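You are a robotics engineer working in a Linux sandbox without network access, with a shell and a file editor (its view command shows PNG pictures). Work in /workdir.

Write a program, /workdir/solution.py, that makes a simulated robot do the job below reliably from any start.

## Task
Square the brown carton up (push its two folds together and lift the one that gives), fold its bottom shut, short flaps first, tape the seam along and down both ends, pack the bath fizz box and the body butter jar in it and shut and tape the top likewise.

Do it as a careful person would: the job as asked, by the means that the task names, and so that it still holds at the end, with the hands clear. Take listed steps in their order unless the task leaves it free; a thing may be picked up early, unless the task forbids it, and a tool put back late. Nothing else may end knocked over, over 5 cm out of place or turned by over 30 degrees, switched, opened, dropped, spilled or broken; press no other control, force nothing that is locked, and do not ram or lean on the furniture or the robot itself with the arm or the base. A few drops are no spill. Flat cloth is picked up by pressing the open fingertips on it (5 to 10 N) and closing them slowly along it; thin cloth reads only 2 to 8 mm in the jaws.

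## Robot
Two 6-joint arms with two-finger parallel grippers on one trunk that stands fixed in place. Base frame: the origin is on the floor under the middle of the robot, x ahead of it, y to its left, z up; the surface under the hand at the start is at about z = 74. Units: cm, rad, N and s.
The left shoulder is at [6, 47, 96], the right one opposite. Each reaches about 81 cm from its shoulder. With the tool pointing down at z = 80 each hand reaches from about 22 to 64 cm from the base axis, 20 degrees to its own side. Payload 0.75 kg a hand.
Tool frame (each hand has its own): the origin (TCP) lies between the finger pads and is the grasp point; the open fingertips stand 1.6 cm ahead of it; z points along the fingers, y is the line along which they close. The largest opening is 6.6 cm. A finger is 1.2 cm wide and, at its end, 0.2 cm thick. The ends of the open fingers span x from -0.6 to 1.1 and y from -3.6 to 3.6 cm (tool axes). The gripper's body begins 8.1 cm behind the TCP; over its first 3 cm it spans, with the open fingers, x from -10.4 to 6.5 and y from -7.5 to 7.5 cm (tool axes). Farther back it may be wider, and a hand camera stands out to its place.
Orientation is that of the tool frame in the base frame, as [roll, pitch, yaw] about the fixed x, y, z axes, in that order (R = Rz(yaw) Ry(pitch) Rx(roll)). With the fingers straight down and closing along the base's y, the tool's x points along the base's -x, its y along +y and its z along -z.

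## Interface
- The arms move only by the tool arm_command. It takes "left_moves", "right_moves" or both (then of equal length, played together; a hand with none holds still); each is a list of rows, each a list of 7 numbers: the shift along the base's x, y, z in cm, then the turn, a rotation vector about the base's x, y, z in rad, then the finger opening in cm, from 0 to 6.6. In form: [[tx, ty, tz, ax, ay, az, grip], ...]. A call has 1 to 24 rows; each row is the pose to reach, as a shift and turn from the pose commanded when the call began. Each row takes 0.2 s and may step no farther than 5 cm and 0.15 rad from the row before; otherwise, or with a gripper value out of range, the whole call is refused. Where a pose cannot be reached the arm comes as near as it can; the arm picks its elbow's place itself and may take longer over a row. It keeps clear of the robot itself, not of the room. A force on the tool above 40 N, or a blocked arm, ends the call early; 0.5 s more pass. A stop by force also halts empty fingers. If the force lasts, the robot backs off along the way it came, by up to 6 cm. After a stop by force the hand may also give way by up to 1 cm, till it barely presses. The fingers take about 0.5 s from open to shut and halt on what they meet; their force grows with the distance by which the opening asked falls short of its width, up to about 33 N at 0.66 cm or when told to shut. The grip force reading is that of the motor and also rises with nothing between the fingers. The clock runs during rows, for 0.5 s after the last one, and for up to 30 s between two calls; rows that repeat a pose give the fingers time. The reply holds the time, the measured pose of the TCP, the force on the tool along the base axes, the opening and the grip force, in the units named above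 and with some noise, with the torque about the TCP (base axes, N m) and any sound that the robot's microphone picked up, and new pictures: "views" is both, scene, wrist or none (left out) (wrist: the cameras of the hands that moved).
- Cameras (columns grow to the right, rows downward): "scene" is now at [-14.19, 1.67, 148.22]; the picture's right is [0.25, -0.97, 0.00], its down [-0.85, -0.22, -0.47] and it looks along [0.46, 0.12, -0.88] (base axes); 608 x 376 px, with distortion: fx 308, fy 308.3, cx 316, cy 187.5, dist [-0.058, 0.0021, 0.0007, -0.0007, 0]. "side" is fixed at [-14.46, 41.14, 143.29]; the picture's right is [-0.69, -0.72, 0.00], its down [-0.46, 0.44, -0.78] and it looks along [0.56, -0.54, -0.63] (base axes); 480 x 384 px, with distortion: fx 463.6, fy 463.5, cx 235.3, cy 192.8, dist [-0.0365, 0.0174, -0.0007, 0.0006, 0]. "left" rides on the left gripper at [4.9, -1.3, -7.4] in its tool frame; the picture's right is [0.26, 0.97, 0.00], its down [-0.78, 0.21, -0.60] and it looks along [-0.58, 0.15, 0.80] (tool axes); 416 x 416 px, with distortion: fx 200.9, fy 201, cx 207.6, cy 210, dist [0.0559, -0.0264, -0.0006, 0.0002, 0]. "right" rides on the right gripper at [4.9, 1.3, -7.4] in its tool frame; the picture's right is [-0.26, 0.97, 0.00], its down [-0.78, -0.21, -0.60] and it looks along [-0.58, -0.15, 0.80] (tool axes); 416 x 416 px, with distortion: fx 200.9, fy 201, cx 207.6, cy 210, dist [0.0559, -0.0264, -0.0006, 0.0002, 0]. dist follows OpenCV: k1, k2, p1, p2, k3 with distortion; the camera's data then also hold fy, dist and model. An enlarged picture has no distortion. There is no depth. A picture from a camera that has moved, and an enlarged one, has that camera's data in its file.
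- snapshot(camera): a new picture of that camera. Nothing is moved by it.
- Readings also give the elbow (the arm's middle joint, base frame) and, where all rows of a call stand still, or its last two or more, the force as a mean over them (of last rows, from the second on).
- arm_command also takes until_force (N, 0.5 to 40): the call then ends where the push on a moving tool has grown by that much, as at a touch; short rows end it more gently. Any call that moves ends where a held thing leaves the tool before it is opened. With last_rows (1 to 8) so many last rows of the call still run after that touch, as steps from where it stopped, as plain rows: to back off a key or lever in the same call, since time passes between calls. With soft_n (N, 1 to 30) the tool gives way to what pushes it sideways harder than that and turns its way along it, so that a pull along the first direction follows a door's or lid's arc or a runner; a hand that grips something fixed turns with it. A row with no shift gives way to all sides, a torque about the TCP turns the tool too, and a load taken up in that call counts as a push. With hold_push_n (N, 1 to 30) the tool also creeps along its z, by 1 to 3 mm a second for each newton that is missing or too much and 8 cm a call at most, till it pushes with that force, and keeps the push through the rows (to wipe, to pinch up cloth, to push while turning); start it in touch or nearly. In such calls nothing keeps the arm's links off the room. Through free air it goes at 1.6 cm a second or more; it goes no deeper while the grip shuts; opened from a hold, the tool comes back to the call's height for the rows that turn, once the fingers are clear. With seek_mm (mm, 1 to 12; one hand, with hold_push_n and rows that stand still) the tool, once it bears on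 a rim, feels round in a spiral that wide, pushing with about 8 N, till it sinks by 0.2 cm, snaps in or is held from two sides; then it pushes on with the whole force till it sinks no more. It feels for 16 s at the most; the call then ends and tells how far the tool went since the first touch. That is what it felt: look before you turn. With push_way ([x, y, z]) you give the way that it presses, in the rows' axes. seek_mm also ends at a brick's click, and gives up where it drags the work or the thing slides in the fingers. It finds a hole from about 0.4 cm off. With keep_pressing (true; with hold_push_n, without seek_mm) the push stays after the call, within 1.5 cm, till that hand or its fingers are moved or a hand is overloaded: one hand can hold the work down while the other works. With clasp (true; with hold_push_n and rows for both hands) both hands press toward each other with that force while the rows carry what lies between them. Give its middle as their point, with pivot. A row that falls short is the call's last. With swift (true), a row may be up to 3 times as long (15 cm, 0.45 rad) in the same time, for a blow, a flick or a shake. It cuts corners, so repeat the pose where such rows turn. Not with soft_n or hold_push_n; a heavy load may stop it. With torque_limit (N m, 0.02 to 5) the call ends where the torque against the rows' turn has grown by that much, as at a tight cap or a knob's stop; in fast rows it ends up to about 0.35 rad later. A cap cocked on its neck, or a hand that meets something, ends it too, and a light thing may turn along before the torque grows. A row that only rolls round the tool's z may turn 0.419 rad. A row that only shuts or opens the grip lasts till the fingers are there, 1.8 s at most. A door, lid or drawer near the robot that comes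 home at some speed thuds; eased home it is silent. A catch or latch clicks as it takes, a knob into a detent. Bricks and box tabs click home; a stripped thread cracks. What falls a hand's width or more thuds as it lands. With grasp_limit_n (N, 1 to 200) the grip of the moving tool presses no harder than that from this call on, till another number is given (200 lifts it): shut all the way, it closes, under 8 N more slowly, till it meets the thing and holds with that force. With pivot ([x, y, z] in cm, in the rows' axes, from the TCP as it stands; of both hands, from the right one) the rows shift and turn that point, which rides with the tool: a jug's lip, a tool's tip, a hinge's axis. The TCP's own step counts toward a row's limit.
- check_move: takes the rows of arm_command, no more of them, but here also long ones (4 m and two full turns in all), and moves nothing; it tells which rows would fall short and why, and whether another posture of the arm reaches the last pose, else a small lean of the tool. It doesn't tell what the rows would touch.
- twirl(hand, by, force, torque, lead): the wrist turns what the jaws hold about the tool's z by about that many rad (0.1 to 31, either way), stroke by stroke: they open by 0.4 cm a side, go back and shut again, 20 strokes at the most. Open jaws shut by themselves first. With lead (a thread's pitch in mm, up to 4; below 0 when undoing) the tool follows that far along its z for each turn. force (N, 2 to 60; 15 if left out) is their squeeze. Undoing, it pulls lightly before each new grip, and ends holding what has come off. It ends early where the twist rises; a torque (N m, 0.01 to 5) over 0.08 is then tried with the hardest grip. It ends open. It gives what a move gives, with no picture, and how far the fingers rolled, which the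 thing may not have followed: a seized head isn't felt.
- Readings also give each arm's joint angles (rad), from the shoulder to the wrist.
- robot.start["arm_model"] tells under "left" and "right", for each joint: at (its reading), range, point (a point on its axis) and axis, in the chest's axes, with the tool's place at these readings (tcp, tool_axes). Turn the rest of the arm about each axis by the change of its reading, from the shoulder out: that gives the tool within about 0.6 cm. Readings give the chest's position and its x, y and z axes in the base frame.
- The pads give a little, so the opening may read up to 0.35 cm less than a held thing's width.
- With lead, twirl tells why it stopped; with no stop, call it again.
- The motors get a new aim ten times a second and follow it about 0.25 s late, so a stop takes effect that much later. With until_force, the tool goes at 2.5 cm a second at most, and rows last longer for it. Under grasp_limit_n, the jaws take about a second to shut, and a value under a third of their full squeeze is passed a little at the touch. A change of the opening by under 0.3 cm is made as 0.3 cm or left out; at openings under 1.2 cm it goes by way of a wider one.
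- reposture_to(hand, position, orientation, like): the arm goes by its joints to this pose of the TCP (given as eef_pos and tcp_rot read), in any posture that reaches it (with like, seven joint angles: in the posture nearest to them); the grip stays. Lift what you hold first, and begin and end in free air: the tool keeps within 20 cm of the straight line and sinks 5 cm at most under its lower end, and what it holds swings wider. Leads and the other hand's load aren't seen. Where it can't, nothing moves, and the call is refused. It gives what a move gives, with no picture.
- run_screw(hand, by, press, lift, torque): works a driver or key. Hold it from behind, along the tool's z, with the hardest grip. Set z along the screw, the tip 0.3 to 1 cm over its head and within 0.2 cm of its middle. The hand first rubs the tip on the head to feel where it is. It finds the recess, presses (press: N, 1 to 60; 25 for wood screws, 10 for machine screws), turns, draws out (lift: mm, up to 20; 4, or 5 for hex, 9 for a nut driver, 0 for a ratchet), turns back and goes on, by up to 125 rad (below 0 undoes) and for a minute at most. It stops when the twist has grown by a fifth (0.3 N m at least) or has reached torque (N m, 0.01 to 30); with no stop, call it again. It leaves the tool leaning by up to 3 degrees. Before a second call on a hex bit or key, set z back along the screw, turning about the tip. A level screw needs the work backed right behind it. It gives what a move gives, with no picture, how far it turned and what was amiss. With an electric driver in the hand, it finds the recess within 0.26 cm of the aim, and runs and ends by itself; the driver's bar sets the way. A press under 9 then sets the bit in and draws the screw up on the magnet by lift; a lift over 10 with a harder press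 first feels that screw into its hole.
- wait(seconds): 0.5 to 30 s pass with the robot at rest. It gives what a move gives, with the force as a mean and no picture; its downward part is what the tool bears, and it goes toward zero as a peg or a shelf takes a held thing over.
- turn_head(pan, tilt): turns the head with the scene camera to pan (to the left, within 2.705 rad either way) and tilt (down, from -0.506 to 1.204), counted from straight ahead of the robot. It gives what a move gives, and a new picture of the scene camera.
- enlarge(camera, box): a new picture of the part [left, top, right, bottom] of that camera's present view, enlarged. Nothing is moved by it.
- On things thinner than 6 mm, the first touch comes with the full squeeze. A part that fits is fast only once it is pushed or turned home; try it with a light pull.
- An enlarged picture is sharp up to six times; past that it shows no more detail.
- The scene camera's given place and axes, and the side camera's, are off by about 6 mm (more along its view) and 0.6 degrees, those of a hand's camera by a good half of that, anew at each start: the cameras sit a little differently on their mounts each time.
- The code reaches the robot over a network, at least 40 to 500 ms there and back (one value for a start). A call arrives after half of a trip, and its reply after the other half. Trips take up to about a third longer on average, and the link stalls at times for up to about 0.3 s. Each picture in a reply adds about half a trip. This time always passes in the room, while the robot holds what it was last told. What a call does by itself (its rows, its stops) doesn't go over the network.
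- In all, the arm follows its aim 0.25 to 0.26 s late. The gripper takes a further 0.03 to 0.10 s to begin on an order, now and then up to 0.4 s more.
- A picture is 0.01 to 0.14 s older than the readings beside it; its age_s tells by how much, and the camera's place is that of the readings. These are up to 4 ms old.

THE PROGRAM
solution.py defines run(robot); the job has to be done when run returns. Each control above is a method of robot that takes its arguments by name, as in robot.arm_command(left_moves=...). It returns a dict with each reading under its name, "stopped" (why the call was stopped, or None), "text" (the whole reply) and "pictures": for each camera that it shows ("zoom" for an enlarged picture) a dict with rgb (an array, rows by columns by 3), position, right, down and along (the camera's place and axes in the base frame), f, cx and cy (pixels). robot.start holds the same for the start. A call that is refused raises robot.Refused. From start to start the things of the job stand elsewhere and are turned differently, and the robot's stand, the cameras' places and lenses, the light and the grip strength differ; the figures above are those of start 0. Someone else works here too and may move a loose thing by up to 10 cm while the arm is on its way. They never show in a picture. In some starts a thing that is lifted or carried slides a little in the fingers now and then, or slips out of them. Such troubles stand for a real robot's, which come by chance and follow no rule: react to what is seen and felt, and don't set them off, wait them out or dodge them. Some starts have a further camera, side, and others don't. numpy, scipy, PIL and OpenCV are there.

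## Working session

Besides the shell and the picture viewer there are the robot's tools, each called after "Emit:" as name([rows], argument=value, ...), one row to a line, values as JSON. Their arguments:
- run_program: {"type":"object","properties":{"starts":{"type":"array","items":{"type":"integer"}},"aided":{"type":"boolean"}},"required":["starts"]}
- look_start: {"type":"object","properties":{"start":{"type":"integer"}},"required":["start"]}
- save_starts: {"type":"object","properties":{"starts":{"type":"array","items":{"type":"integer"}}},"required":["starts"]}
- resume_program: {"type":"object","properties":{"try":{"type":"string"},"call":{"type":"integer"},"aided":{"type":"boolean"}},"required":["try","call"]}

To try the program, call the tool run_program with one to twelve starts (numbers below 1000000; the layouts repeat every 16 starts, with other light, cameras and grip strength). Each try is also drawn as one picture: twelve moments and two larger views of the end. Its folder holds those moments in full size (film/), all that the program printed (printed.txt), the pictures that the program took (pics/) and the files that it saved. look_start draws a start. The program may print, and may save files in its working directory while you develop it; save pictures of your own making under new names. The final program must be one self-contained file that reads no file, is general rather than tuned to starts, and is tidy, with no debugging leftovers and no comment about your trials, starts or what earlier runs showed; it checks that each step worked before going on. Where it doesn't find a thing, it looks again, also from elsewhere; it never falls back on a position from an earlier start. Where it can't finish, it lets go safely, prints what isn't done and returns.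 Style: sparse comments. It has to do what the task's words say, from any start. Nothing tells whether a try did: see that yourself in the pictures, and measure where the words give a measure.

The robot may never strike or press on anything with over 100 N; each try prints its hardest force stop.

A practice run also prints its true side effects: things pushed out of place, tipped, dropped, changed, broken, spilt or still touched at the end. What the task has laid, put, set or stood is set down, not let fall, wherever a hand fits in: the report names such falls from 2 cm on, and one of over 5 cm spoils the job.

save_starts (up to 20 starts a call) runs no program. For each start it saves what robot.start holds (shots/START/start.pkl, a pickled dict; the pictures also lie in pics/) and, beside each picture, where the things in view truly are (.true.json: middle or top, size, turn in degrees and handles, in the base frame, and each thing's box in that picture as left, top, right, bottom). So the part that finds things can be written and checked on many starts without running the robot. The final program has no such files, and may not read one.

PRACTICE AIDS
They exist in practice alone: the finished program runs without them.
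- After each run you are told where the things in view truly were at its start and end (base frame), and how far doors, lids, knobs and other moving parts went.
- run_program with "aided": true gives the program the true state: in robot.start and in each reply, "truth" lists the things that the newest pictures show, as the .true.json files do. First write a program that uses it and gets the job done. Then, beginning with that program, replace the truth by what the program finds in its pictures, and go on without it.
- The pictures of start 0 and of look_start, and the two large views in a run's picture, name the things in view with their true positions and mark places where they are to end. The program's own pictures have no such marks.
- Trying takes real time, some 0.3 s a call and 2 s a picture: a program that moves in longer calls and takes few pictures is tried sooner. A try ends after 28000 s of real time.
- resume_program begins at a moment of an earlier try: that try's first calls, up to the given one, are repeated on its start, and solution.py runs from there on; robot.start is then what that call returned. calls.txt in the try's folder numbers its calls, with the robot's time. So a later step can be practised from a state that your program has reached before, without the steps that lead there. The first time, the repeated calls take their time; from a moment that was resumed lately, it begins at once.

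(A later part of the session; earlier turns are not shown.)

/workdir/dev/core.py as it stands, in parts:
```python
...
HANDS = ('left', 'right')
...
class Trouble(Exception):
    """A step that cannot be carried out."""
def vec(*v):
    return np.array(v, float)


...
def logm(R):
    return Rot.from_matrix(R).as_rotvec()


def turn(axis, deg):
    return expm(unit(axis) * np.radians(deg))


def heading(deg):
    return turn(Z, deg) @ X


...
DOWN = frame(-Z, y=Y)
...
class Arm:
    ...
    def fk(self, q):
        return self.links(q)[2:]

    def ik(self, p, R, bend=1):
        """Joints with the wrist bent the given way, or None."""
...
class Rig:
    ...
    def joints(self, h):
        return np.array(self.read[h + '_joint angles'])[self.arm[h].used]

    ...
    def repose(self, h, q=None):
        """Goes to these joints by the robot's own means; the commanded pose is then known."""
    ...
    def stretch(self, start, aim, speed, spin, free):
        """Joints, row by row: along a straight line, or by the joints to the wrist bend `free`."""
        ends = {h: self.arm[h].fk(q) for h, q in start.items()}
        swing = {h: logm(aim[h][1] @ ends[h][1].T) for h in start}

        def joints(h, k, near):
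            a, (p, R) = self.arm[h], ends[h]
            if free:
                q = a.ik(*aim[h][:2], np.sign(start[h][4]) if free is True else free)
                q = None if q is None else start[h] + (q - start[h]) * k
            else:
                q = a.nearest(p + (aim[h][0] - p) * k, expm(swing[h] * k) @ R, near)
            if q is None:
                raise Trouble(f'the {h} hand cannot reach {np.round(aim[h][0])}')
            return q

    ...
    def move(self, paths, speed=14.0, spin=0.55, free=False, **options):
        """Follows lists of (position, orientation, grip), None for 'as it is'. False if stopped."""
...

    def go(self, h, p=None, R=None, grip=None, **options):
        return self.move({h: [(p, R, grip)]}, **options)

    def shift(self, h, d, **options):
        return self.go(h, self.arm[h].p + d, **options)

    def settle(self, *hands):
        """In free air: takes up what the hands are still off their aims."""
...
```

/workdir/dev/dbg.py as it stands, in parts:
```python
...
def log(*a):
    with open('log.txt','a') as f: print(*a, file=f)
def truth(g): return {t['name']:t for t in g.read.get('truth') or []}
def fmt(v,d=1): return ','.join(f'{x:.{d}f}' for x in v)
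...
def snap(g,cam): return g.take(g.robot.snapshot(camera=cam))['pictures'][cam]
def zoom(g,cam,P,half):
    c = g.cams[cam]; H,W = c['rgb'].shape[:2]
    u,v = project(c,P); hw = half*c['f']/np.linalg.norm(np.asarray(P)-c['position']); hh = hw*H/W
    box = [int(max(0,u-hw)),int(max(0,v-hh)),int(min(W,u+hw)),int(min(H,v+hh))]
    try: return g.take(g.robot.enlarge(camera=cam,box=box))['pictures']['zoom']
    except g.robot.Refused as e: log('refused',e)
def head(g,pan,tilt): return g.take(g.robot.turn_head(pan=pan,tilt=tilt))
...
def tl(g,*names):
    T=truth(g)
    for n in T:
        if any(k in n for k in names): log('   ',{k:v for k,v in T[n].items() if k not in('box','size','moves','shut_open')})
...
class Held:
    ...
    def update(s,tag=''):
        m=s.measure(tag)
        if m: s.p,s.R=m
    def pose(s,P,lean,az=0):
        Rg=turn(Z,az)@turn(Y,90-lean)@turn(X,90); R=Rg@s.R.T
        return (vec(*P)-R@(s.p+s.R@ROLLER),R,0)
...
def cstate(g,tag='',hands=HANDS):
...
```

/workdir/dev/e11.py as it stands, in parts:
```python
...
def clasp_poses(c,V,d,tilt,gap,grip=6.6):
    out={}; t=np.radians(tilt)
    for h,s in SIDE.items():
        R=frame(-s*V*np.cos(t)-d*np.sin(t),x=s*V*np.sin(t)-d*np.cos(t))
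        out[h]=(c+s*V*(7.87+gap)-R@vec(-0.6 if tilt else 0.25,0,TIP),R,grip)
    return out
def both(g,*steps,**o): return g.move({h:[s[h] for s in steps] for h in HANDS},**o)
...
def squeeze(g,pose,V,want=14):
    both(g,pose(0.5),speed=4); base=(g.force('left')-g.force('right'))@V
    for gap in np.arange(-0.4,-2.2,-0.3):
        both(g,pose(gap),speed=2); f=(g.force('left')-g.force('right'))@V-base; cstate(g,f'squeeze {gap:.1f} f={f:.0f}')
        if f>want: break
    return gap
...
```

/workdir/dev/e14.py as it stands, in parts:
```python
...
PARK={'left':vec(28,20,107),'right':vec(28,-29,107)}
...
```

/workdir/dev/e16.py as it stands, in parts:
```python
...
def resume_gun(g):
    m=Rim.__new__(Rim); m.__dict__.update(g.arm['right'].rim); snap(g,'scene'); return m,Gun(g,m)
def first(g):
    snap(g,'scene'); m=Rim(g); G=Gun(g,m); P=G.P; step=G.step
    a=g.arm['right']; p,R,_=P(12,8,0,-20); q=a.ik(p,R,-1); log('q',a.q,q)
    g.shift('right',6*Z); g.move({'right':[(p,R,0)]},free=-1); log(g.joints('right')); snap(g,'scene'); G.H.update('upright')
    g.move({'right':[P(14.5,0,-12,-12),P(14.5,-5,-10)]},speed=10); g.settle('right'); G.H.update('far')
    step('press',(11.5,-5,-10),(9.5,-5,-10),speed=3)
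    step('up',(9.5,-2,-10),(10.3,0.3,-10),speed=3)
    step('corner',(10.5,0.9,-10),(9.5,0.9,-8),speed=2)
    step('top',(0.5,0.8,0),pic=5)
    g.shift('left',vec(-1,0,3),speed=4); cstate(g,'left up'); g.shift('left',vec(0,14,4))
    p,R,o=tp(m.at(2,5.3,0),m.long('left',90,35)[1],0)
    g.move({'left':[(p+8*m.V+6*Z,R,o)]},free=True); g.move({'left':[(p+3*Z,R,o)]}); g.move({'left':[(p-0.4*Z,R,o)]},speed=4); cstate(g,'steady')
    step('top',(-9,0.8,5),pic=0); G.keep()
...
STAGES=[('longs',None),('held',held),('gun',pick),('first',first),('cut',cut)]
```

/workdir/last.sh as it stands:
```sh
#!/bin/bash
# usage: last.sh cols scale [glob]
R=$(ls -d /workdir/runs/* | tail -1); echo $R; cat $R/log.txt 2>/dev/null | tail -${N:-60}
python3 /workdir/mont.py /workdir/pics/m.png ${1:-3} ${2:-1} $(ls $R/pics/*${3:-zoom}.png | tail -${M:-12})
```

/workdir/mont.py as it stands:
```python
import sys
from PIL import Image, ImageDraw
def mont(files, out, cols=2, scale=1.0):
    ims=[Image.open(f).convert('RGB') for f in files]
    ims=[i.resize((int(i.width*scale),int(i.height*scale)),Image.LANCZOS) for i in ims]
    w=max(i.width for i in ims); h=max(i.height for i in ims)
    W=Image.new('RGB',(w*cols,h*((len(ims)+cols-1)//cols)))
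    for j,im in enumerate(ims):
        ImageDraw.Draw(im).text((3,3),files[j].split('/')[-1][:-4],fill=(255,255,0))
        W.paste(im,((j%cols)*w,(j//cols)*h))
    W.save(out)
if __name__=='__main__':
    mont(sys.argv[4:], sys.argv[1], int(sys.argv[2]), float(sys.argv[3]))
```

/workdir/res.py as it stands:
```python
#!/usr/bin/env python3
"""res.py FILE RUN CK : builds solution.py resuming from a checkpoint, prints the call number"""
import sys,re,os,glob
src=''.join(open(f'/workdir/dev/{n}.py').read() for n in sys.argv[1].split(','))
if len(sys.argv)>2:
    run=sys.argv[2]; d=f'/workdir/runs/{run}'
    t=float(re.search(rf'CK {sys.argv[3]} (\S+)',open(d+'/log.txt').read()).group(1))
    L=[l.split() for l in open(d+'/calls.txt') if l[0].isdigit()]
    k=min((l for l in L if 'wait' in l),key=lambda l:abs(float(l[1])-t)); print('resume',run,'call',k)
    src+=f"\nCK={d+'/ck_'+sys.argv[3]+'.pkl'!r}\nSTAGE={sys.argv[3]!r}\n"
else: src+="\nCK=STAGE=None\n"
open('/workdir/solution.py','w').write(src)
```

```bash
cd /workdir && python3 dev/lay.py | cut -c1-200; cat dev/qmap.py; python3 mont.py pics/m.png 4 0.6 $(for i in $(seq 0 15); do echo shots/$i/pics/000_scene.png; done)
```

```text
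 0 carton 34,-11 -63 |  board 41,22 -88 | zz box 46,22 -85 | er jar 37,22 -88 | pe gun 41,-48 10 | eaflet 69,-14 -85 | 
 1 carton 37,4 2 |  board 42,30 -105 | zz box 47,29 -102 | er jar 38,32 -105 | pe gun none | eaflet none | 
 2 carton 34,-7 -97 |  board 41,19 -87 | zz box 46,19 -84 | er jar 36,19 -87 | pe gun 41,-48 10 | eaflet 72,-5 -105 | 
 3 carton 36,-13 -90 |  board 40,18 -90 | zz box 45,18 -87 | er jar 36,18 -90 | pe gun 41,-48 10 | eaflet none | 
 4 carton 31,-13 -90 |  board 35,18 -90 | zz box 40,18 -87 | er jar 31,18 -90 | pe gun none | eaflet none | 
 5 carton none |  board 40,26 -87 | zz box 45,26 -84 | er jar 36,26 -87 | pe gun none | eaflet 71,-1 -108 | 
 6 carton 36,-13 -96 |  board 35,16 -171 | zz box 36,11 -168 | er jar 34,20 -171 | pe gun none | eaflet 70,-20 -110 | 
 7 carton 36,8 -105 |  board 41,32 -86 | zz box 46,32 -83 | er jar 37,31 -86 | pe gun 41,-38 10 | eaflet 70,1 -85 | 
 8 carton 38,-8 17 |  board 40,21 -95 | zz box 45,21 -92 | er jar 36,22 -95 | pe gun 41,-48 10 | eaflet none | 
 9 carton 40,-10 -92 |  board 42,15 -97 | zz box 47,14 -94 | er jar 38,16 -97 | pe gun none | eaflet 70,-12 -100 | 
10 carton 40,-1 -105 |  board 48,31 75 | zz box 43,32 78 | er jar 52,30 75 | pe gun none | eaflet none | 
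11 carton 41,-9 -82 |  board 40,21 -90 | zz box 44,21 -87 | er jar 35,21 -90 | pe gun none | eaflet none | 
12 carton 35,-2 -87 |  board 42,24 -89 | zz box 46,25 -86 | er jar 37,24 -89 | pe gun none | eaflet none | 
13 carton 33,-10 -60 |  board 42,30 -14 | zz box 43,35 -11 | er jar 41,26 -14 | pe gun 41,-45 10 | eaflet none | 
14 carton 34,-15 -90 |  board 44,14 91 | zz box 39,14 94 | er jar 48,14 91 | pe gun none | eaflet none | 
15 carton 41,-13 -90 |  board 42,27 -122 | zz box 46,25 -119 | er jar 39,29 -122 | pe gun none | eaflet none | 
{'name': 'red tape gun', 'centre': [41.0, -48.0, 76.9], 'size': [30.7, 12.5, 5.8], 'yaw': 10.0, 'tilt': 0, 'foot_top_z': [74.0, 79.8], 'handles': [[32.1, -51.3, 76.9]], 'box': [296, 112, 400, 170]} {'
import runpy,pickle,sys,os,numpy as np
os.chdir('/tmp')
S=runpy.run_path('/workdir/solution.py'); globals().update(S)
class R0: start={}
g,_=load_ck(R0,'/workdir/runs/035_start44/ck_gun.pkl')
cx,cy,az=map(float,sys.argv[1:4])
m=Rim.__new__(Rim); m.U=heading(az); m.V=np.cross(Z,m.U); m.o=vec(cx,cy,89.8)
for phi in map(float,sys.argv[4:]):
 H=Held(g,phi); H.R=FLIP@H.R; H.p=FLIP@H.p; print('phi',phi)
 for dz in (0,-7.6):
  for u,h in ((13,-5.5),(10,1.3),(0,1.3),(-10.5,1.3),(-11.5,-5.5)):
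    o=f'{u:5} {h:4} '
    for lean in (-15,0,15,30,45,60):
        p,R,_=H.pose(m.at(u,0,h+dz),lean,az); a=g.arm['right']; q=a.ik(p,R,-1)
        o+=('      --         |' if q is None else f"{q[3]:4.1f} {q[4]:4.1f} {q[5]:4.1f} {np.linalg.norm(p-20*R[:,2]-a.shoulder):2.0f}|")
    print(o)
  print()
```

View /workdir/pics/m.png

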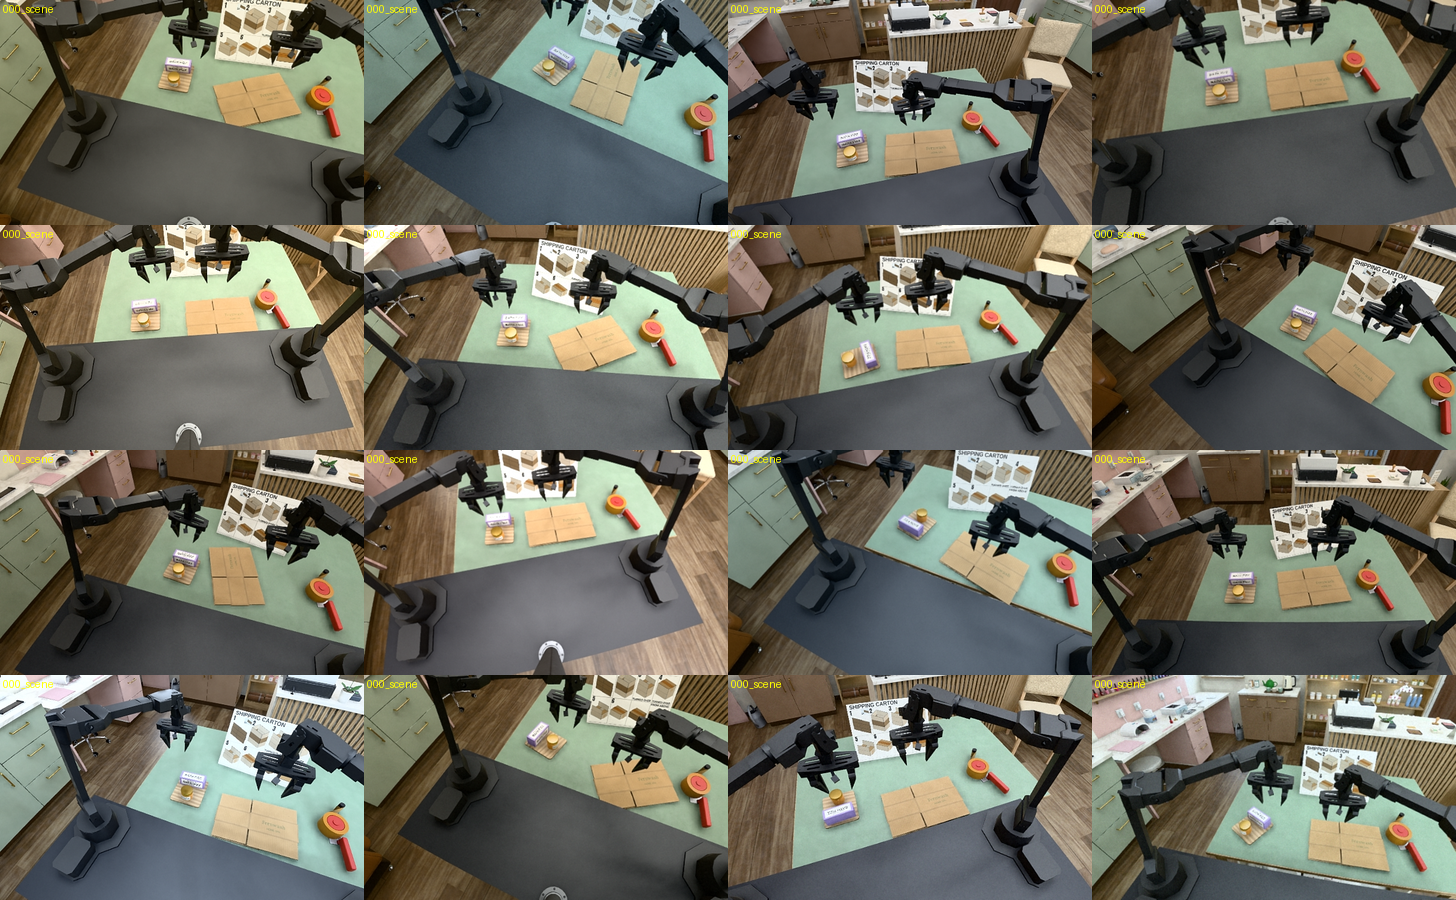

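```bash
cd /workdir && cat > dev/e17.py <<'EOF'
def gunback(g):
    a=g.arm['right']; p,R=a.gun[2:]
    g.move({'right':[(p+24*Z,R,0)]},free=1); head(g,-0.5,0.85); cstate(g,'over'); tl(g,'gun')
    g.go('right',p+8*Z); g.go('right',p+0.2*Z,speed=4); tl(g,'gun'); cstate(g,'down')
    g.go('right',grip=5.5); g.shift('right',12*Z); tl(g,'gun'); head(g,0,0.85)
    g.move({'right':[(PARK['right'],DOWN,6.6)],'left':[(PARK['left'],DOWN,6.6)]},free=1,spin=0.65)
def tumble(g,c,yaw,outline,sense,grasp,c1,yaw1,x0,tilt=0):
    corners=np.array([(u,0,z) for u in outline[:2] for z in outline[2:]])
    def at(k,up,gap):
        Q=turn(Z,yaw*(1-k)+yaw1*k)@turn(Y,sense*90*k); mid=vec(*(c[:2]*(1-k)+c1[:2]*k),74+up-(corners@Q[2]).min())
        return clasp_poses(mid+Q@grasp,Q@Y,-Q@x0,tilt,gap)
    V=heading(yaw+90)
    if g.arm['left'].q[4]>0: g.move({h:[(PARK[h],None,None)] for h in HANDS},speed=18)
    both(g,at(0,13,7),free=-1,spin=0.65); log([g.joints(h) for h in HANDS]); both(g,at(0,0,3.5)); g.settle(*HANDS); cstate(g,'beside')
    gap=squeeze(g,lambda k:at(0,0,k),V)
    both(g,at(0,2.5,gap),speed=4); cstate(g,'lifted')
    for n in (3,6,9):
        both(g,*[at(b/9,2.5,gap) for b in (n-2,n-1,n)],speed=8); cstate(g,f'{n}0')
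    both(g,at(1,0.3,gap),speed=3); t=cstate(g,'down')
    both(g,at(1,-0.2,gap),at(1,-0.2,3),speed=3); t=cstate(g,'free'); zoom(g,'scene',t.c,26)
    both(g,at(1,13,7))
def pose_now(g,fake):
    snap(g,'scene'); t=cstate(g,'now')
    if 'mock' in os.getcwd(): return vec(*fake[:3]),fake[3]
    V=t.R[:,2]*np.sign(t.R[1,2]); return t.c,np.degrees(np.arctan2(V[1],V[0]))-90
def flip1(g):
    c,yaw=pose_now(g,(32,-6,86,-9))
    tumble(g,c,yaw,(-10.85,10.85,-11.9,4.5),-1,vec(4,0,2),vec(31,-5,0),-18,-Z)
def flip2(g):
    c,yaw=pose_now(g,(31,-5,85,-18))
    tumble(g,c,yaw,(-4.5,11.9,-10.85,10.85),-1,vec(9.3,0,4),vec(39,-6,0),-30,-X)
    g.move({'right':[(PARK['right'],DOWN,6.6)],'left':[(PARK['left'],DOWN,6.6)]},free=1,spin=0.65)
    zoom(g,'scene',vec(39,-6,80),20)
STAGES+=[('gunback',gunback),('flip1',flip1),('flip2',flip2)]
EOF
./res.py core,dbg,e11,e14,e15,e16,e17 040_start44 cut && python3 dev/mock.py 12 2>&1 | tail -20; grep -F '[array' /tmp/mock_start12/log.txt
```

```text
resume 040_start44 call ['215', '347.9', 's', 'wait']
calls 61 clock 98
left qmin [ 0.38 -0.09  1.23 -1.64 -1.71 -1.07] qmax [0.89 0.99 1.99 0.6  1.61 2.66]
right qmin [ 0.04 -0.32  1.78 -1.71 -1.67 -1.62] qmax [0.88 0.6  2.85 0.03 1.6  2.97]
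[array([ 0.44,  0.41,  1.88, -1.36, -1.34,  0.8 ]), array([ 0.17,  0.04,  2.48, -1.27, -1.39,  0.57])]
[array([ 0.41,  0.66,  1.4 , -1.53, -1.48,  2.66]), array([ 0.18, -0.01,  2.52, -1.16, -1.28,  2.15])]
```

Emit:
resume_program(try="040_start44", call=215, aided=true)

```text
start 44: the program crashed; ended at 379 s after 14 calls; force stops 0; side effects: none; picture: runs/041_start44/film.png
truly, at the start (base frame, cm): brown carton middle [34.7, -1.9, 74.2], turned -87.0 degrees; bath fizz box middle [46.5, 24.7, 77.4], turned -86.0 degrees; brown carton inside top [31.0, -2.1, 81.8], turned -87.0 degrees; body butter jar middle [37.4, 24.5, 77.6], turned -89.0 degrees; brown carton left wall middle [34.6, 1.1, 74.8], turned to 2.0 degrees (shut 90.0, open 0.0); order board middle [41.7, 24.6, 74.4], turned -89.0 degrees; brown carton left top flap middle [42.3, 1.5, 74.8], turned to 0.0 degrees (shut 90.0, open 0.0); brown carton left bottom flap middle [26.9, 0.6, 74.8], turned to 0.0 degrees (shut 90.0, open 0.0); brown carton front top flap middle [42.9, -1.5, 74.2], turned to 0.0 degrees (shut 90.0, open 0.0); brown carton front bottom flap middle [26.6, -2.4, 74.2], turned to 0.0 degrees (shut 90.0, open 0.0); brown carton back wall middle [35.6, -16.9, 75.1], turned to 178.0 degrees (shut 90.0, open 0.0); brown carton back top flap middle [43.7, -16.5, 75.1], turned to 0.0 degrees (shut 90.0, open 0.0); brown carton back bottom flap middle [27.4, -17.4, 75.1], turned to 0.0 degrees (shut 90.0, open 0.0); brown carton right wall middle [35.7, -19.9, 74.4], turned to 2.0 degrees (shut 90.0, open 0.0); brown carton right top flap middle [43.5, -19.5, 74.4], turned to -0.0 degrees (shut 90.0, open 0.0); brown carton right bottom flap middle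 [28.0, -20.3, 74.4], turned to -0.0 degrees (shut 90.0, open 0.0)
truly, at the end (base frame, cm): brown carton middle [33.7, 1.3, 85.9], turned 171.0 degrees; bath fizz box middle [46.5, 24.7, 77.4], turned -86.0 degrees; brown carton inside top [32.5, -6.2, 89.6], turned 171.0 degrees; body butter jar middle [37.4, 24.5, 77.6], turned -89.0 degrees; brown carton left bottom flap middle [39.0, -7.2, 89.8], turned to 90.0 degrees (shut 90.0, open 0.0); brown carton left wall middle [42.8, -7.9, 85.9], turned to 88.2 degrees (shut 90.0, open 0.0); brown carton front bottom flap middle [33.1, -2.4, 90.2], turned to 90.3 degrees (shut 90.0, open 0.0); brown carton back bottom flap middle [31.4, -10.0, 90.2], turned to 90.2 degrees (shut 90.0, open 0.0); brown carton back wall middle [30.8, -13.7, 85.9], turned to 91.8 degrees (shut 90.0, open 0.0); red tape gun middle [41.8, -43.2, 76.9], turned 7.0 degrees; brown carton left top flap middle [42.8, -7.9, 78.2], turned to 0.0 degrees (shut 90.0, open 0.0); brown carton back top flap middle [30.8, -13.7, 77.8], turned to 0.5 degrees (shut 90.0, open 0.0); carton leaflet middle [73.2, -5.2, 87.3], turned -96.0 degrees; brown carton right bottom flap middle [25.4, -5.2, 89.8], turned to 90.0 degrees (shut 90.0, open 0.0); order board middle [41.7, 24.6, 74.4], turned -89.0 degrees; brown carton right wall middle [21.7, -4.5, 85.9], turned to 88.2 degrees (shut 90.0, open 0.0)
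truly, parts that move: brown carton left wall turns from 90 (shut) to 0 (open) degrees: 2 at the start, 2 to 88.3 on the way, 88.2 at the end; brown carton left top flap turns from 90 (shut) to 0 (open) degrees: 0 at the start, 0 to 0 on the way, 0 at the end; brown carton left bottom flap turns from 90 (shut) to 0 (open) degrees: 0 at the start, 0 to 90 on the way, 90 at the end; brown carton front top flap turns from 90 (shut) to 0 (open) degrees: 0 at the start, -3.6 to 0.1 on the way, 0.1 at the end; brown carton front bottom flap turns from 90 (shut) to 0 (open) degrees: 0 at the start, 0 to 90.3 on the way, 90.3 at the end; brown carton back wall turns from 90 (shut) to 0 (open) degrees: 178 at the start, 91.7 to 178 on the way, 91.8 at the end; brown carton back top flap turns from 90 (shut) to 0 (open) degrees: 0 at the start, 0 to 6.2 on the way, 0.5 at the end; brown carton back bottom flap turns from 90 (shut) to 0 (open) degrees: 0 at the start, 0 to 90.2 on the way, 90.2 at the end
Traceback (most recent call last):
  File "solution.py", line 484, in run
    f(g); snap(g,'scene'); cstate(g,name); save_ck(g,name)
    ~^^^
  File "solution.py", line 697, in flip1
    tumble(g,c,yaw,(-10.85,10.85,-11.9,4.5),-1,vec(4,0,2),vec(31,-5,0),-18,-Z)
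    ~~~~~~^^^^^^^^^^^^^^^^^^^^^^^^^^^^^^^^^^^^^^^^^^^^^^^^^^^^^^^^^^^^^^^^^^^^
  File "solution.py", line 683, in tumble
    both(g,at(0,13,7),free=-1,spin=0.65); log([g.joints(h) for h in HANDS]); both(g,at(0,0,3.5)); g.settle(*HANDS); cstate(g,'beside')
                                                                             ~~~~^^^^^^^^^^^^^^^
  File "solution.py", line 440, in both
    def both(g,*steps,**o): return g.move({h:[s[h] for s in steps] for h in HANDS},**o)
                                   ~~~~~~^^^^^^^^^^^^^^^^^^^^^^^^^^^^^^^^^^^^^^^^^^^^^^
  File "solution.py", line 224, in move
    rows = self.plan(paths, min(speed, 20), min(spin, 0.65), free)
  File "solution.py", line 213, in plan
    for row in self.stretch(dict(q), last, speed, spin, free):
               ~~~~~~~~~~~~^^^^^^^^^^^^^^^^^^^^^^^^^^^^^^^^^^
  File "solution.py", line 202, in stretch
    raise Trouble('a wrist would have to flip over')
<run_path>.Trouble: a wrist would have to flip over
```

```bash
cd /workdir && cut -c1-250 runs/041_start44/log.txt; tail -n 16 runs/041_start44/calls.txt | cut -c1-200; python3 - <<'EOF'
import json
for l in open('runs/041_start44/truth.jsonl'):
    d=json.loads(l); print(d['tag'],d['r']['left_joint angles'],d['r']['right_joint angles'])
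EOF
```

```text
over t=359 c=32.2,-6.2,85.9 e1=-0.99,0.16,-0.00 top=0.00,0.00,-1.00 th=88 B[90 90 90 90] T[- 0 0 0] | l 34.9,6.7,98.5 e=0.0,0.1,0.5 F=11,-10,-0 | r 36.2,-45.1,98.9 e=-0.2,0.4,-0.2 F=-2,1,-3 
    {'name': 'red tape gun', 'centre': [40.6, -42.3, 97.0], 'yaw': 13.0, 'tilt': 47, 'foot_top_z': [83.5, 110.4], 'handles': [[34.7, -45.4, 103.7]]}
    {'name': 'red tape gun', 'centre': [41.9, -43.1, 77.3], 'yaw': 7.0, 'tilt': 2, 'foot_top_z': [74.0, 80.7], 'handles': [[32.9, -46.0, 77.5]]}
down t=363 c=32.2,-6.2,85.9 e1=-0.99,0.16,-0.00 top=0.00,0.00,-1.00 th=88 B[90 90 90 90] T[- 0 0 0] | l 34.9,6.7,98.5 e=0.0,0.1,0.5 F=11,-10,0 | r 36.9,-45.3,75.5 e=0.5,0.2,0.2 F=2,0,5 
    {'name': 'red tape gun', 'centre': [41.8, -43.2, 76.9], 'yaw': 7.0, 'tilt': 0, 'foot_top_z': [74.0, 79.8], 'handles': [[32.8, -46.1, 76.9]]}
gunback t=373 c=32.2,-6.2,85.9 e1=-0.99,0.16,-0.00 top=0.00,0.00,-1.00 th=88 B[90 90 90 90] T[- 0 0 0] | l 27.8,20.0,106.3 e=-0.2,0.1,0.9 F=4,-4,-3 | r 27.5,-28.6,105.9 e=-0.5,0.4,0.5 F=0,0,-7 
CK gunback 374.4
now t=374 c=32.2,-6.2,85.9 e1=-0.99,0.16,-0.00 top=0.00,0.00,-1.00 th=88 B[90 90 90 90] T[- 0 0 0] | l 27.8,20.1,106.3 e=-0.2,0.1,0.9 F=3,-3,-3 | r 27.4,-28.6,105.9 e=-0.5,0.4,0.5 F=1,-0,-8 
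[array([ 0.63,  0.23,  1.75, -0.74, -0.12,  0.78]), array([ 0.41, -0.1 ,  2.16, -0.47,  0.02,  0.42])]
214 346.7 s snapshot
215 347.9 s wait
216 353.6 s arm_command
217 357.4 s arm_command
218 358.6 s turn_head
219 360.6 s arm_command
220 363.2 s arm_command
221 364.6 s arm_command
222 366.3 s arm_command
223 367.8 s turn_head
224 373.1 s arm_command
225 373.2 s snapshot
226 374.4 s wait
227 374.5 s snapshot
228 375.5 s arm_command
229 378.8 s arm_command
over [0.735, 0.23, 0.0, 1.602, 0.607, 1.03, 1.866] [0.045, -0.176, 0.0, 1.951, 0.023, 1.356, 2.974]
down [0.735, 0.23, 0.0, 1.602, 0.607, 1.03, 1.866] [0.044, 0.311, 0.0, 2.292, 0.03, 0.508, 2.971]
gunback [0.883, -0.061, 0.0, 1.581, 0.01, 1.593, 0.871] [0.679, -0.267, 0.0, 1.806, 0.04, 1.581, 0.668]
now [0.885, -0.061, 0.0, 1.581, 0.009, 1.593, 0.871] [0.679, -0.267, 0.0, 1.806, 0.04, 1.581, 0.668]
```

```bash
cd /workdir && python3 - <<'EOF'
s=open('dev/core.py').read()
s=s.replace('''"""Joints, row by row: along a straight line, or by the joints to the wrist bend `free`."""''','''"""Joints, row by row: along a straight line, or (`free`) by the joints."""''')
s=s.replace("np.sign(start[h][4]) if free is True else free)","np.sign(start[h][4]))")
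s=s.replace('''    def go(self, h, p=None''','''    def swing(self, poses, bend, **options):
        """Goes by the joints to poses with the wrists bent the given way."""
        before, after = {}, {}
        for h, (p, R, grip) in poses.items():
            a = self.arm[h]
            q = a.ik(p, R, bend)
            if q is None:
                raise Trouble(f'the {h} hand cannot reach {np.round(p)}')
            if a.q[4] * bend < 0:
                ways = np.clip((bend * vec(-0.3, 0.3) - a.q[4]) / (q[4] - a.q[4]), 0, 1)
                near, after[h] = (a.q + (q - a.q) * k for k in ways)
                before[h] = [(*a.fk(near), grip)]
        if before:
            self.move(before, free=True, **options)
        for h, q in after.items():
            self.repose(h, q)
        return self.move({h: [pose] for h, pose in poses.items()}, free=True, **options)

    def go(self, h, p=None''')
open('dev/core.py','w').write(s)
s=open('dev/e17.py').read()
s=s.replace("g.move({'right':[(p+24*Z,R,0)]},free=1)","g.swing({'right':(p+24*Z,R,0)},1)")
s=s.replace("g.move({'right':[(PARK['right'],DOWN,6.6)],'left':[(PARK['left'],DOWN,6.6)]},free=1,spin=0.65)","g.swing({h:(PARK[h],DOWN,6.6) for h in HANDS},1,spin=0.65)")
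s=s.replace("both(g,at(0,13,7),free=-1,spin=0.65)","g.swing(at(0,13,7),-1,spin=0.65)")
open('dev/e17.py','w').write(s)
s=open('dev/e16.py').read()
s=s.replace("g.move({'right':[(p,R,0)]},free=-1)","g.swing({'right':(p,R,0)},-1)")
open('dev/e16.py','w').write(s)
EOF
./res.py core,dbg,e11,e14,e15,e16,e17 041_start44 gunback && python3 dev/mock.py 12 2>&1 | tail -20
```

```text
resume 041_start44 call ['226', '374.4', 's', 'wait']
calls 54 clock 76
left qmin [ 0.38 -0.09  1.23 -1.64 -1.71 -1.07] qmax [0.89 0.99 1.99 0.   1.61 2.66]
right qmin [ 0.17 -0.33  1.78 -1.29 -1.67 -1.62] qmax [0.88 0.6  2.85 0.03 1.6  2.15]
```

Emit:
resume_program(try="041_start44", call=226, aided=true)

```text
start 44: the program ran to its end; ended at 443 s after 48 calls; force stops 0; side effects: none; picture: runs/042_start44/film.png
truly, at the start (base frame, cm): brown carton middle [34.7, -1.9, 74.2], turned -87.0 degrees; bath fizz box middle [46.5, 24.7, 77.4], turned -86.0 degrees; brown carton inside top [31.0, -2.1, 81.8], turned -87.0 degrees; body butter jar middle [37.4, 24.5, 77.6], turned -89.0 degrees; brown carton left wall middle [34.6, 1.1, 74.8], turned to 2.0 degrees (shut 90.0, open 0.0); order board middle [41.7, 24.6, 74.4], turned -89.0 degrees; brown carton left top flap middle [42.3, 1.5, 74.8], turned to 0.0 degrees (shut 90.0, open 0.0); brown carton left bottom flap middle [26.9, 0.6, 74.8], turned to 0.0 degrees (shut 90.0, open 0.0); brown carton front top flap middle [42.9, -1.5, 74.2], turned to 0.0 degrees (shut 90.0, open 0.0); brown carton front bottom flap middle [26.6, -2.4, 74.2], turned to 0.0 degrees (shut 90.0, open 0.0); brown carton back wall middle [35.6, -16.9, 75.1], turned to 178.0 degrees (shut 90.0, open 0.0); brown carton back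 top flap middle [43.7, -16.5, 75.1], turned to 0.0 degrees (shut 90.0, open 0.0); brown carton back bottom flap middle [27.4, -17.4, 75.1], turned to 0.0 degrees (shut 90.0, open 0.0); brown carton right wall middle [35.7, -19.9, 74.4], turned to 2.0 degrees (shut 90.0, open 0.0); brown carton right top flap middle [43.5, -19.5, 74.4], turned to -0.0 degrees (shut 90.0, open 0.0); brown carton right bottom flap middle [28.0, -20.3, 74.4], turned to -0.0 degrees (shut 90.0, open 0.0)
truly, at the end (base frame, cm): brown carton middle [48.3, -2.1, 78.5], turned -32.0 degrees; bath fizz box middle [46.5, 24.7, 77.4], turned -86.0 degrees; body butter jar middle [37.4, 24.5, 77.6], turned -89.0 degrees; brown carton back top flap middle [40.5, -15.1, 86.6], turned to 3.4 degrees (shut 90.0, open 0.0); brown carton left top flap middle [35.3, -2.9, 86.2], turned to 0.0 degrees (shut 90.0, open 0.0); brown carton back wall middle [40.4, -15.3, 78.5], turned to 91.7 degrees (shut 90.0, open 0.0); order board middle [41.7, 24.6, 74.4], turned -89.0 degrees; brown carton right top flap middle [53.3, -14.3, 86.2], turned to 1.1 degrees (shut 90.0, open 0.0); brown carton front top flap middle [48.3, -2.1, 86.6], turned to 1.0 degrees (shut 90.0, open 0.0); red tape gun middle [41.8, -43.2, 76.9], turned 7.0 degrees; brown carton left wall middle [35.3, -2.9, 78.5], turned to 88.3 degrees (shut 90.0, open 0.0); brown carton back bottom flap middle [42.5, -12.0, 74.2], turned to 90.1 degrees (shut 90.0, open 0.0); brown carton right wall middle [53.4, -14.4, 78.5], turned to 88.3 degrees (shut 90.0, open 0.0); brown carton left bottom flap middle [38.6, -4.9, 74.6], turned to 89.9 degrees (shut 90.0, open 0.0); brown carton right bottom flap middle [50.1, -12.4, 74.6], turned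 to 89.9 degrees (shut 90.0, open 0.0); brown carton front bottom flap middle [46.2, -5.3, 74.2], turned to 90.2 degrees (shut 90.0, open 0.0)
truly, parts that move: brown carton left wall turns from 90 (shut) to 0 (open) degrees: 2 at the start, 2 to 88.3 on the way, 88.3 at the end; brown carton left top flap turns from 90 (shut) to 0 (open) degrees: 0 at the start, 0 to 0 on the way, 0 at the end; brown carton left bottom flap turns from 90 (shut) to 0 (open) degrees: 0 at the start, 0 to 90 on the way, 89.9 at the end; brown carton front top flap turns from 90 (shut) to 0 (open) degrees: 0 at the start, 0 to 10.8 on the way, 1 at the end; brown carton front bottom flap turns from 90 (shut) to 0 (open) degrees: 0 at the start, 0 to 90.3 on the way, 90.2 at the end; brown carton back wall turns from 90 (shut) to 0 (open) degrees: 178 at the start, 91.7 to 178 on the way, 91.7 at the end; brown carton back top flap turns from 90 (shut) to 0 (open) degrees: 0 at the start, 0 to 17.2 on the way, 3.4 at the end; brown carton back bottom flap turns from 90 (shut) to 0 (open) degrees: 0 at the start, 0 to 90.2 on the way, 90.1 at the end
```

```bash
cd /workdir && ./last.sh 3 0.8 | cut -c1-230
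```

```text
/workdir/runs/042_start44
now t=374 c=32.2,-6.2,85.9 e1=-0.99,0.16,0.00 top=-0.00,-0.00,-1.00 th=88 B[90 90 90 90] T[0 - 0 -] | l 27.8,20.0,106.3 e=-0.2,0.1,0.9 F=4,-3,-4 | r 27.5,-28.6,105.9 e=-0.5,0.4,0.5 F=0,1,-8 
[array([ 0.45,  0.42,  1.88, -1.37, -1.34,  0.81]), array([ 0.17,  0.05,  2.48, -1.31, -1.38,  0.57])]
beside t=386 c=32.2,-6.2,85.9 e1=-0.99,0.16,0.00 top=-0.00,-0.00,-1.00 th=88 B[90 90 90 90] T[0 - 0 -] | l 37.9,4.5,87.2 e=-0.1,0.1,-0.9 F=5,-2,1 | r 34.0,-18.0,88.0 e=-0.4,0.1,-0.2 F=4,0,2 
squeeze -0.4 f=8 t=389 c=32.3,-6.2,85.9 e1=-0.99,0.16,-0.00 top=-0.00,-0.00,-1.00 th=88 B[90 90 90 90] T[0 - 0 -] | l 37.7,0.7,87.7 e=0.3,0.1,-0.4 F=-9,11,8 | r 35.0,-14.3,87.9 e=0.0,-0.1,-0.2 F=-8,-9,8 
squeeze -0.7 f=19 t=390 c=32.5,-6.1,85.9 e1=-0.99,0.17,0.00 top=-0.00,0.00,-1.00 th=88 B[90 90 90 90] T[0 - 0 -] | l 38.0,0.7,87.7 e=0.7,0.5,-0.4 F=-9,16,7 | r 35.1,-14.3,87.9 e=0.1,-0.3,-0.3 F=-8,-14,8 
lifted t=391 c=32.2,-6.1,88.2 e1=-0.98,0.18,-0.01 top=0.00,-0.04,-1.00 th=88 B[90 90 90 90] T[0 - 0 -] | l 37.9,0.8,89.7 e=0.5,0.6,-0.9 F=11,-2,-10 | r 34.8,-14.1,90.5 e=-0.2,-0.2,-0.2 F=6,-3,-12 
30 t=393 c=32.0,-5.7,91.9 e1=-0.84,0.16,-0.51 top=0.50,-0.14,-0.86 th=88 B[90 90 90 90] T[0 - 0 -] | l 36.2,1.3,95.4 e=0.6,0.6,-0.7 F=12,-2,-7 | r 32.5,-13.5,96.1 e=-0.1,-0.2,-0.1 F=6,-2,-10 
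60 t=395 c=31.7,-5.3,91.6 e1=-0.48,0.11,-0.87 top=0.84,-0.23,-0.49 th=88 B[90 90 90 90] T[0 - 0 -] | l 34.1,2.0,96.1 e=0.7,0.5,-0.3 F=8,-0,-3 | r 29.2,-12.5,96.3 e=-0.3,-0.1,-0.1 F=1,-3,5 
90 t=397 c=31.6,-5.0,86.9 e1=0.01,-0.02,-1.00 top=0.96,-0.26,0.01 th=88 B[90 90 90 90] T[0 - 0 -] | l 31.7,3.0,91.0 e=0.6,0.5,-0.3 F=3,4,6 | r 26.4,-11.4,91.1 e=-0.2,-0.3,-0.2 F=1,-2,4 
down t=398 c=32.0,-5.0,85.1 e1=0.01,-0.01,-1.00 top=0.96,-0.29,0.01 th=88 B[90 90 90 90] T[0 - 0 -] | l 32.3,2.8,89.3 e=1.2,0.3,0.2 F=-5,14,9 | r 26.6,-11.2,89.2 e=-0.1,-0.1,0.1 F=-6,-12,10 
free t=401 c=31.7,-5.0,84.9 e1=-0.01,-0.03,-1.00 top=0.97,-0.25,-0.00 th=88 B[90 90 90 90] T[0 - 0 -] | l 32.3,6.2,88.2 e=0.0,0.1,-0.4 F=8,-7,-10 | r 25.4,-14.6,88.9 e=-0.1,0.0,0.3 F=4,6,5 
flip1 t=402 c=31.7,-5.0,84.9 e1=-0.01,-0.03,-1.00 top=0.97,-0.26,-0.00 th=88 B[90 90 90 90] T[0 0 0 0] | l 33.6,9.9,101.6 e=0.1,0.1,-0.2 F=-2,-2,-8 | r 24.1,-18.5,102.0 e=-0.2,-0.1,0.1 F=-1,-0,-10 
CK flip1 403.9
now t=404 c=31.7,-5.0,84.9 e1=-0.01,-0.03,-1.00 top=0.97,-0.26,-0.00 th=88 B[90 90 90 90] T[0 0 0 0] | l 33.6,9.9,101.7 e=0.1,0.1,-0.1 F=-2,-0,-8 | r 24.1,-18.5,102.2 e=-0.2,-0.1,0.3 F=-3,-1,-3 
[array([ 0.41,  0.62,  1.48, -1.5 , -1.42,  2.61]), array([ 0.17,  0.05,  2.43, -1.24, -1.32,  2.19])]
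beside t=413 c=31.7,-5.0,84.9 e1=-0.01,-0.03,-1.00 top=0.97,-0.26,-0.00 th=88 B[90 90 90 90] T[0 0 0 0] | l 43.8,3.6,88.8 e=-0.0,0.0,-0.0 F=-8,3,5 | r 38.1,-18.3,88.6 e=0.1,0.1,-0.2 F=5,0,2 
squeeze -0.4 f=4 t=416 c=31.7,-5.0,84.9 e1=-0.01,-0.03,-1.00 top=0.97,-0.26,-0.00 th=88 B[90 90 90 90] T[0 1 0 0] | l 43.1,-0.1,88.9 e=0.2,0.1,0.0 F=-11,10,5 | r 39.1,-14.7,88.6 e=0.0,-0.0,-0.2 F=-7,-6,6 
squeeze -0.7 f=5 t=417 c=31.8,-5.0,84.9 e1=-0.02,-0.03,-1.00 top=0.96,-0.27,-0.01 th=88 B[90 90 90 90] T[2 4 0 0] | l 43.2,-0.3,88.8 e=0.4,0.2,-0.0 F=-12,10,6 | r 39.2,-14.5,88.5 e=0.1,-0.1,-0.3 F=-8,-7,6 
squeeze -1.0 f=8 t=418 c=31.9,-5.0,84.9 e1=-0.02,-0.02,-1.00 top=0.96,-0.27,-0.01 th=88 B[90 90 90 90] T[4 6 1 0] | l 43.3,-0.5,88.9 e=0.5,0.3,0.1 F=-11,12,6 | r 39.3,-14.3,88.5 e=0.1,-0.2,-0.3 F=-8,-7,6 
squeeze -1.3 f=11 t=418 c=32.0,-4.9,85.0 e1=-0.02,-0.02,-1.00 top=0.96,-0.27,-0.01 th=88 B[90 90 90 90] T[6 8 1 0] | l 43.3,-0.6,88.9 e=0.7,0.4,0.1 F=-9,12,6 | r 39.4,-14.0,88.5 e=0.1,-0.3,-0.3 F=-7,-9,7 
squeeze -1.6 f=13 t=419 c=32.1,-4.9,85.0 e1=-0.03,-0.02,-1.00 top=0.96,-0.27,-0.02 th=88 B[90 90 90 90] T[8 11 1 0] | l 43.4,-0.8,88.9 e=0.9,0.6,0.0 F=-12,14,7 | r 39.5,-13.8,88.5 e=0.2,-0.3,-0.4 F=-9,-10,7 
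squeeze -1.9 f=15 t=420 c=32.2,-4.8,85.0 e1=-0.03,-0.02,-1.00 top=0.96,-0.28,-0.02 th=88 B[90 90 90 90] T[10 13 1 0] | l 43.5,-0.9,88.9 e=1.0,0.7,0.0 F=-11,15,6 | r 39.6,-13.6,88.5 e=0.1,-0.4,-0.4 F=-9,-12,6 
lifted t=422 c=32.2,-4.8,85.4 e1=0.16,-0.07,-0.99 top=0.95,-0.28,0.17 th=88 B[90 90 90 90] T[11 13 1 0] | l 43.2,-0.9,90.9 e=0.7,0.7,-0.4 F=15,-4,-9 | r 39.2,-13.5,90.6 e=-0.2,-0.3,-0.7 F=6,-2,-10 
30 t=423 c=44.2,-8.5,84.2 e1=0.91,-0.34,0.25 top=-0.24,0.05,0.97 th=88 B[90 90 90 90] T[11 11 1 0] | l 42.8,-1.1,96.3 e=0.7,0.7,-0.1 F=0,3,-6 | r 38.0,-13.4,95.7 e=0.0,-0.3,-0.6 F=8,-1,-11 
60 t=425 c=42.9,-8.2,84.6 e1=0.90,-0.40,0.20 top=-0.19,0.06,0.98 th=88 B[90 90 90 90] T[10 11 1 0] | l 40.9,-0.2,96.0 e=0.6,0.6,-0.1 F=3,1,4 | r 35.2,-12.0,95.5 e=-0.0,-0.4,-0.5 F=2,-3,7 
90 t=427 c=42.2,-7.4,81.3 e1=0.86,-0.43,0.29 top=-0.26,0.12,0.96 th=88 B[90 90 90 90] T[10 13 1 0] | l 39.2,1.8,90.7 e=0.6,0.6,0.1 F=-11,11,7 | r 32.9,-9.4,90.7 e=0.3,-0.2,0.2 F=-5,-10,12 
down t=428 c=42.4,-7.4,81.1 e1=0.86,-0.42,0.27 top=-0.25,0.11,0.96 th=88 B[90 90 90 90] T[11 17 1 0] | l 39.6,1.8,89.4 e=1.0,0.6,1.0 F=-10,11,10 | r 33.4,-9.2,90.6 e=0.8,0.0,2.1 F=-4,-8,25 
free t=431 c=41.0,-8.8,83.3 e1=0.80,-0.48,0.35 top=-0.41,-0.03,0.91 th=88 B[90 90 90 90] T[1 6 1 0] | l 41.1,5.6,87.8 e=0.1,0.2,-0.0 F=-10,4,6 | r 30.0,-12.9,90.3 e=-0.1,0.5,2.4 F=-1,5,20 
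flip2 t=442 c=44.3,-8.7,78.5 e1=0.84,-0.54,0.00 top=-0.00,0.00,1.00 th=88 B[90 90 90 90] T[1 3 1 0] | l 27.8,20.0,105.8 e=-0.2,0.0,0.4 F=9,-10,5 | r 27.9,-29.0,105.5 e=-0.1,0.0,0.1 F=-0,1,-7 
CK flip2 443.1
```

```bash
cd /workdir && cat > dev/x.py <<'EOF'
def probe(g):
    m,G=resume_gun(g); a=g.arm['right']; G.H.update('now'); log(G.H.p,G.H.R)
    def check(*poses):
        rows=[[*(p-a.sent[0]).tolist(),*logm(R@a.sent[1].T).tolist(),0] for p,R,_ in poses]
        r=g.robot.check_move(right_moves=rows); return r['text'].replace('\n',' ')
    for cx,cy,az in ((33,-6,-14),(36,-6,-14),(36,-6,0),(36,-6,-30),(39,-6,-14),(39,-6,-30)):
        U=heading(az); o=vec(cx,cy,82.4)
        for L,h in ((62,-5.5),(57,-4.5),(52,-4.5),(47,-4.5)):
            P=lambda u,h,L: G.H.pose(o+u*U+h*Z,L,az)
            t=check(P(-5,9,20),P(-12,6,L),P(-11.5,h,L)); log(cx,az,L,fmt(P(-11.5,h,L)[0]),t[:230] if 'short' in t else t[:40])
STAGES+=[('probe',probe)]
EOF
./res.py core,dbg,e11,e14,e15,e16,x 040_start44 cut
```

```text
resume 040_start44 call ['215', '347.9', 's', 'wait']
```

Emit:
resume_program(try="040_start44", call=215, aided=false)

```text
start 44: the program ran to its end; ended at 353 s after 27 calls; force stops 0; side effects: order gun is still touched; picture: runs/043_start44/film.png
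truly, at the start (base frame, cm): brown carton middle [34.7, -1.9, 74.2], turned -87.0 degrees; bath fizz box middle [46.5, 24.7, 77.4], turned -86.0 degrees; brown carton inside top [31.0, -2.1, 81.8], turned -87.0 degrees; body butter jar middle [37.4, 24.5, 77.6], turned -89.0 degrees; brown carton left wall middle [34.6, 1.1, 74.8], turned to 2.0 degrees (shut 90.0, open 0.0); order board middle [41.7, 24.6, 74.4], turned -89.0 degrees; brown carton left top flap middle [42.3, 1.5, 74.8], turned to 0.0 degrees (shut 90.0, open 0.0); brown carton left bottom flap middle [26.9, 0.6, 74.8], turned to 0.0 degrees (shut 90.0, open 0.0); brown carton front top flap middle [42.9, -1.5, 74.2], turned to 0.0 degrees (shut 90.0, open 0.0); brown carton front bottom flap middle [26.6, -2.4, 74.2], turned to 0.0 degrees (shut 90.0, open 0.0); brown carton back wall middle [35.6, -16.9, 75.1], turned to 178.0 degrees (shut 90.0, open 0.0); brown carton back top flap middle [43.7, -16.5, 75.1], turned to 0.0 degrees (shut 90.0, open 0.0); brown carton back bottom flap middle [27.4, -17.4, 75.1], turned to 0.0 degrees (shut 90.0, open 0.0); brown carton right wall middle [35.7, -19.9, 74.4], turned to 2.0 degrees (shut 90.0, open 0.0); brown carton right top flap middle [43.5, -19.5, 74.4], turned to -0.0 degrees (shut 90.0, open 0.0); brown carton right bottom flap middle [28.0, -20.3, 74.4], turned to -0.0 degrees (shut 90.0, open 0.0)
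truly, at the end (base frame, cm): brown carton middle [33.7, 1.3, 85.9], turned 171.0 degrees; bath fizz box middle [46.5, 24.7, 77.4], turned -86.0 degrees; brown carton inside top [32.5, -6.2, 89.6], turned 171.0 degrees; body butter jar middle [37.4, 24.5, 77.6], turned -89.0 degrees; red tape gun middle [36.8, -25.3, 115.3], turned 92.0 degrees; brown carton front bottom flap middle [33.1, -2.4, 90.2], turned to 90.3 degrees (shut 90.0, open 0.0); brown carton left bottom flap middle [39.0, -7.2, 89.8], turned to 90.0 degrees (shut 90.0, open 0.0); brown carton right bottom flap middle [25.4, -5.2, 89.8], turned to 90.0 degrees (shut 90.0, open 0.0); brown carton back bottom flap middle [31.4, -10.0, 90.2], turned to 90.2 degrees (shut 90.0, open 0.0); brown carton left wall middle [42.8, -7.9, 85.9], turned to 88.2 degrees (shut 90.0, open 0.0); brown carton right wall middle [21.7, -4.5, 85.9], turned to 88.2 degrees (shut 90.0, open 0.0); brown carton front top flap middle [33.7, 1.3, 77.8], turned to 0.1 degrees (shut 90.0, open 0.0); brown carton back wall middle [30.8, -13.7, 85.9], turned to 91.8 degrees (shut 90.0, open 0.0); brown carton right top flap middle [21.7, -4.5, 78.2], turned to 0.5 degrees (shut 90.0, open 0.0); order board middle [41.7, 24.6, 74.4], turned -89.0 degrees; carton leaflet middle [73.2, -5.2, 87.3], turned -96.0 degrees
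truly, parts that move: brown carton left wall turns from 90 (shut) to 0 (open) degrees: 2 at the start, 2 to 88.2 on the way, 88.2 at the end; brown carton left top flap turns from 90 (shut) to 0 (open) degrees: 0 at the start, 0 to 0 on the way, 0 at the end; brown carton left bottom flap turns from 90 (shut) to 0 (open) degrees: 0 at the start, 0 to 90 on the way, 90 at the end; brown carton front top flap turns from 90 (shut) to 0 (open) degrees: 0 at the start, 0 to 0.1 on the way, 0.1 at the end; brown carton front bottom flap turns from 90 (shut) to 0 (open) degrees: 0 at the start, 0 to 90.3 on the way, 90.3 at the end; brown carton back wall turns from 90 (shut) to 0 (open) degrees: 178 at the start, 91.8 to 178 on the way, 91.8 at the end; brown carton back top flap turns from 90 (shut) to 0 (open) degrees: 0 at the start, 0 to 0 on the way, 0 at the end; brown carton back bottom flap turns from 90 (shut) to 0 (open) degrees: 0 at the start, 0 to 90.2 on the way, 90.2 at the end
```

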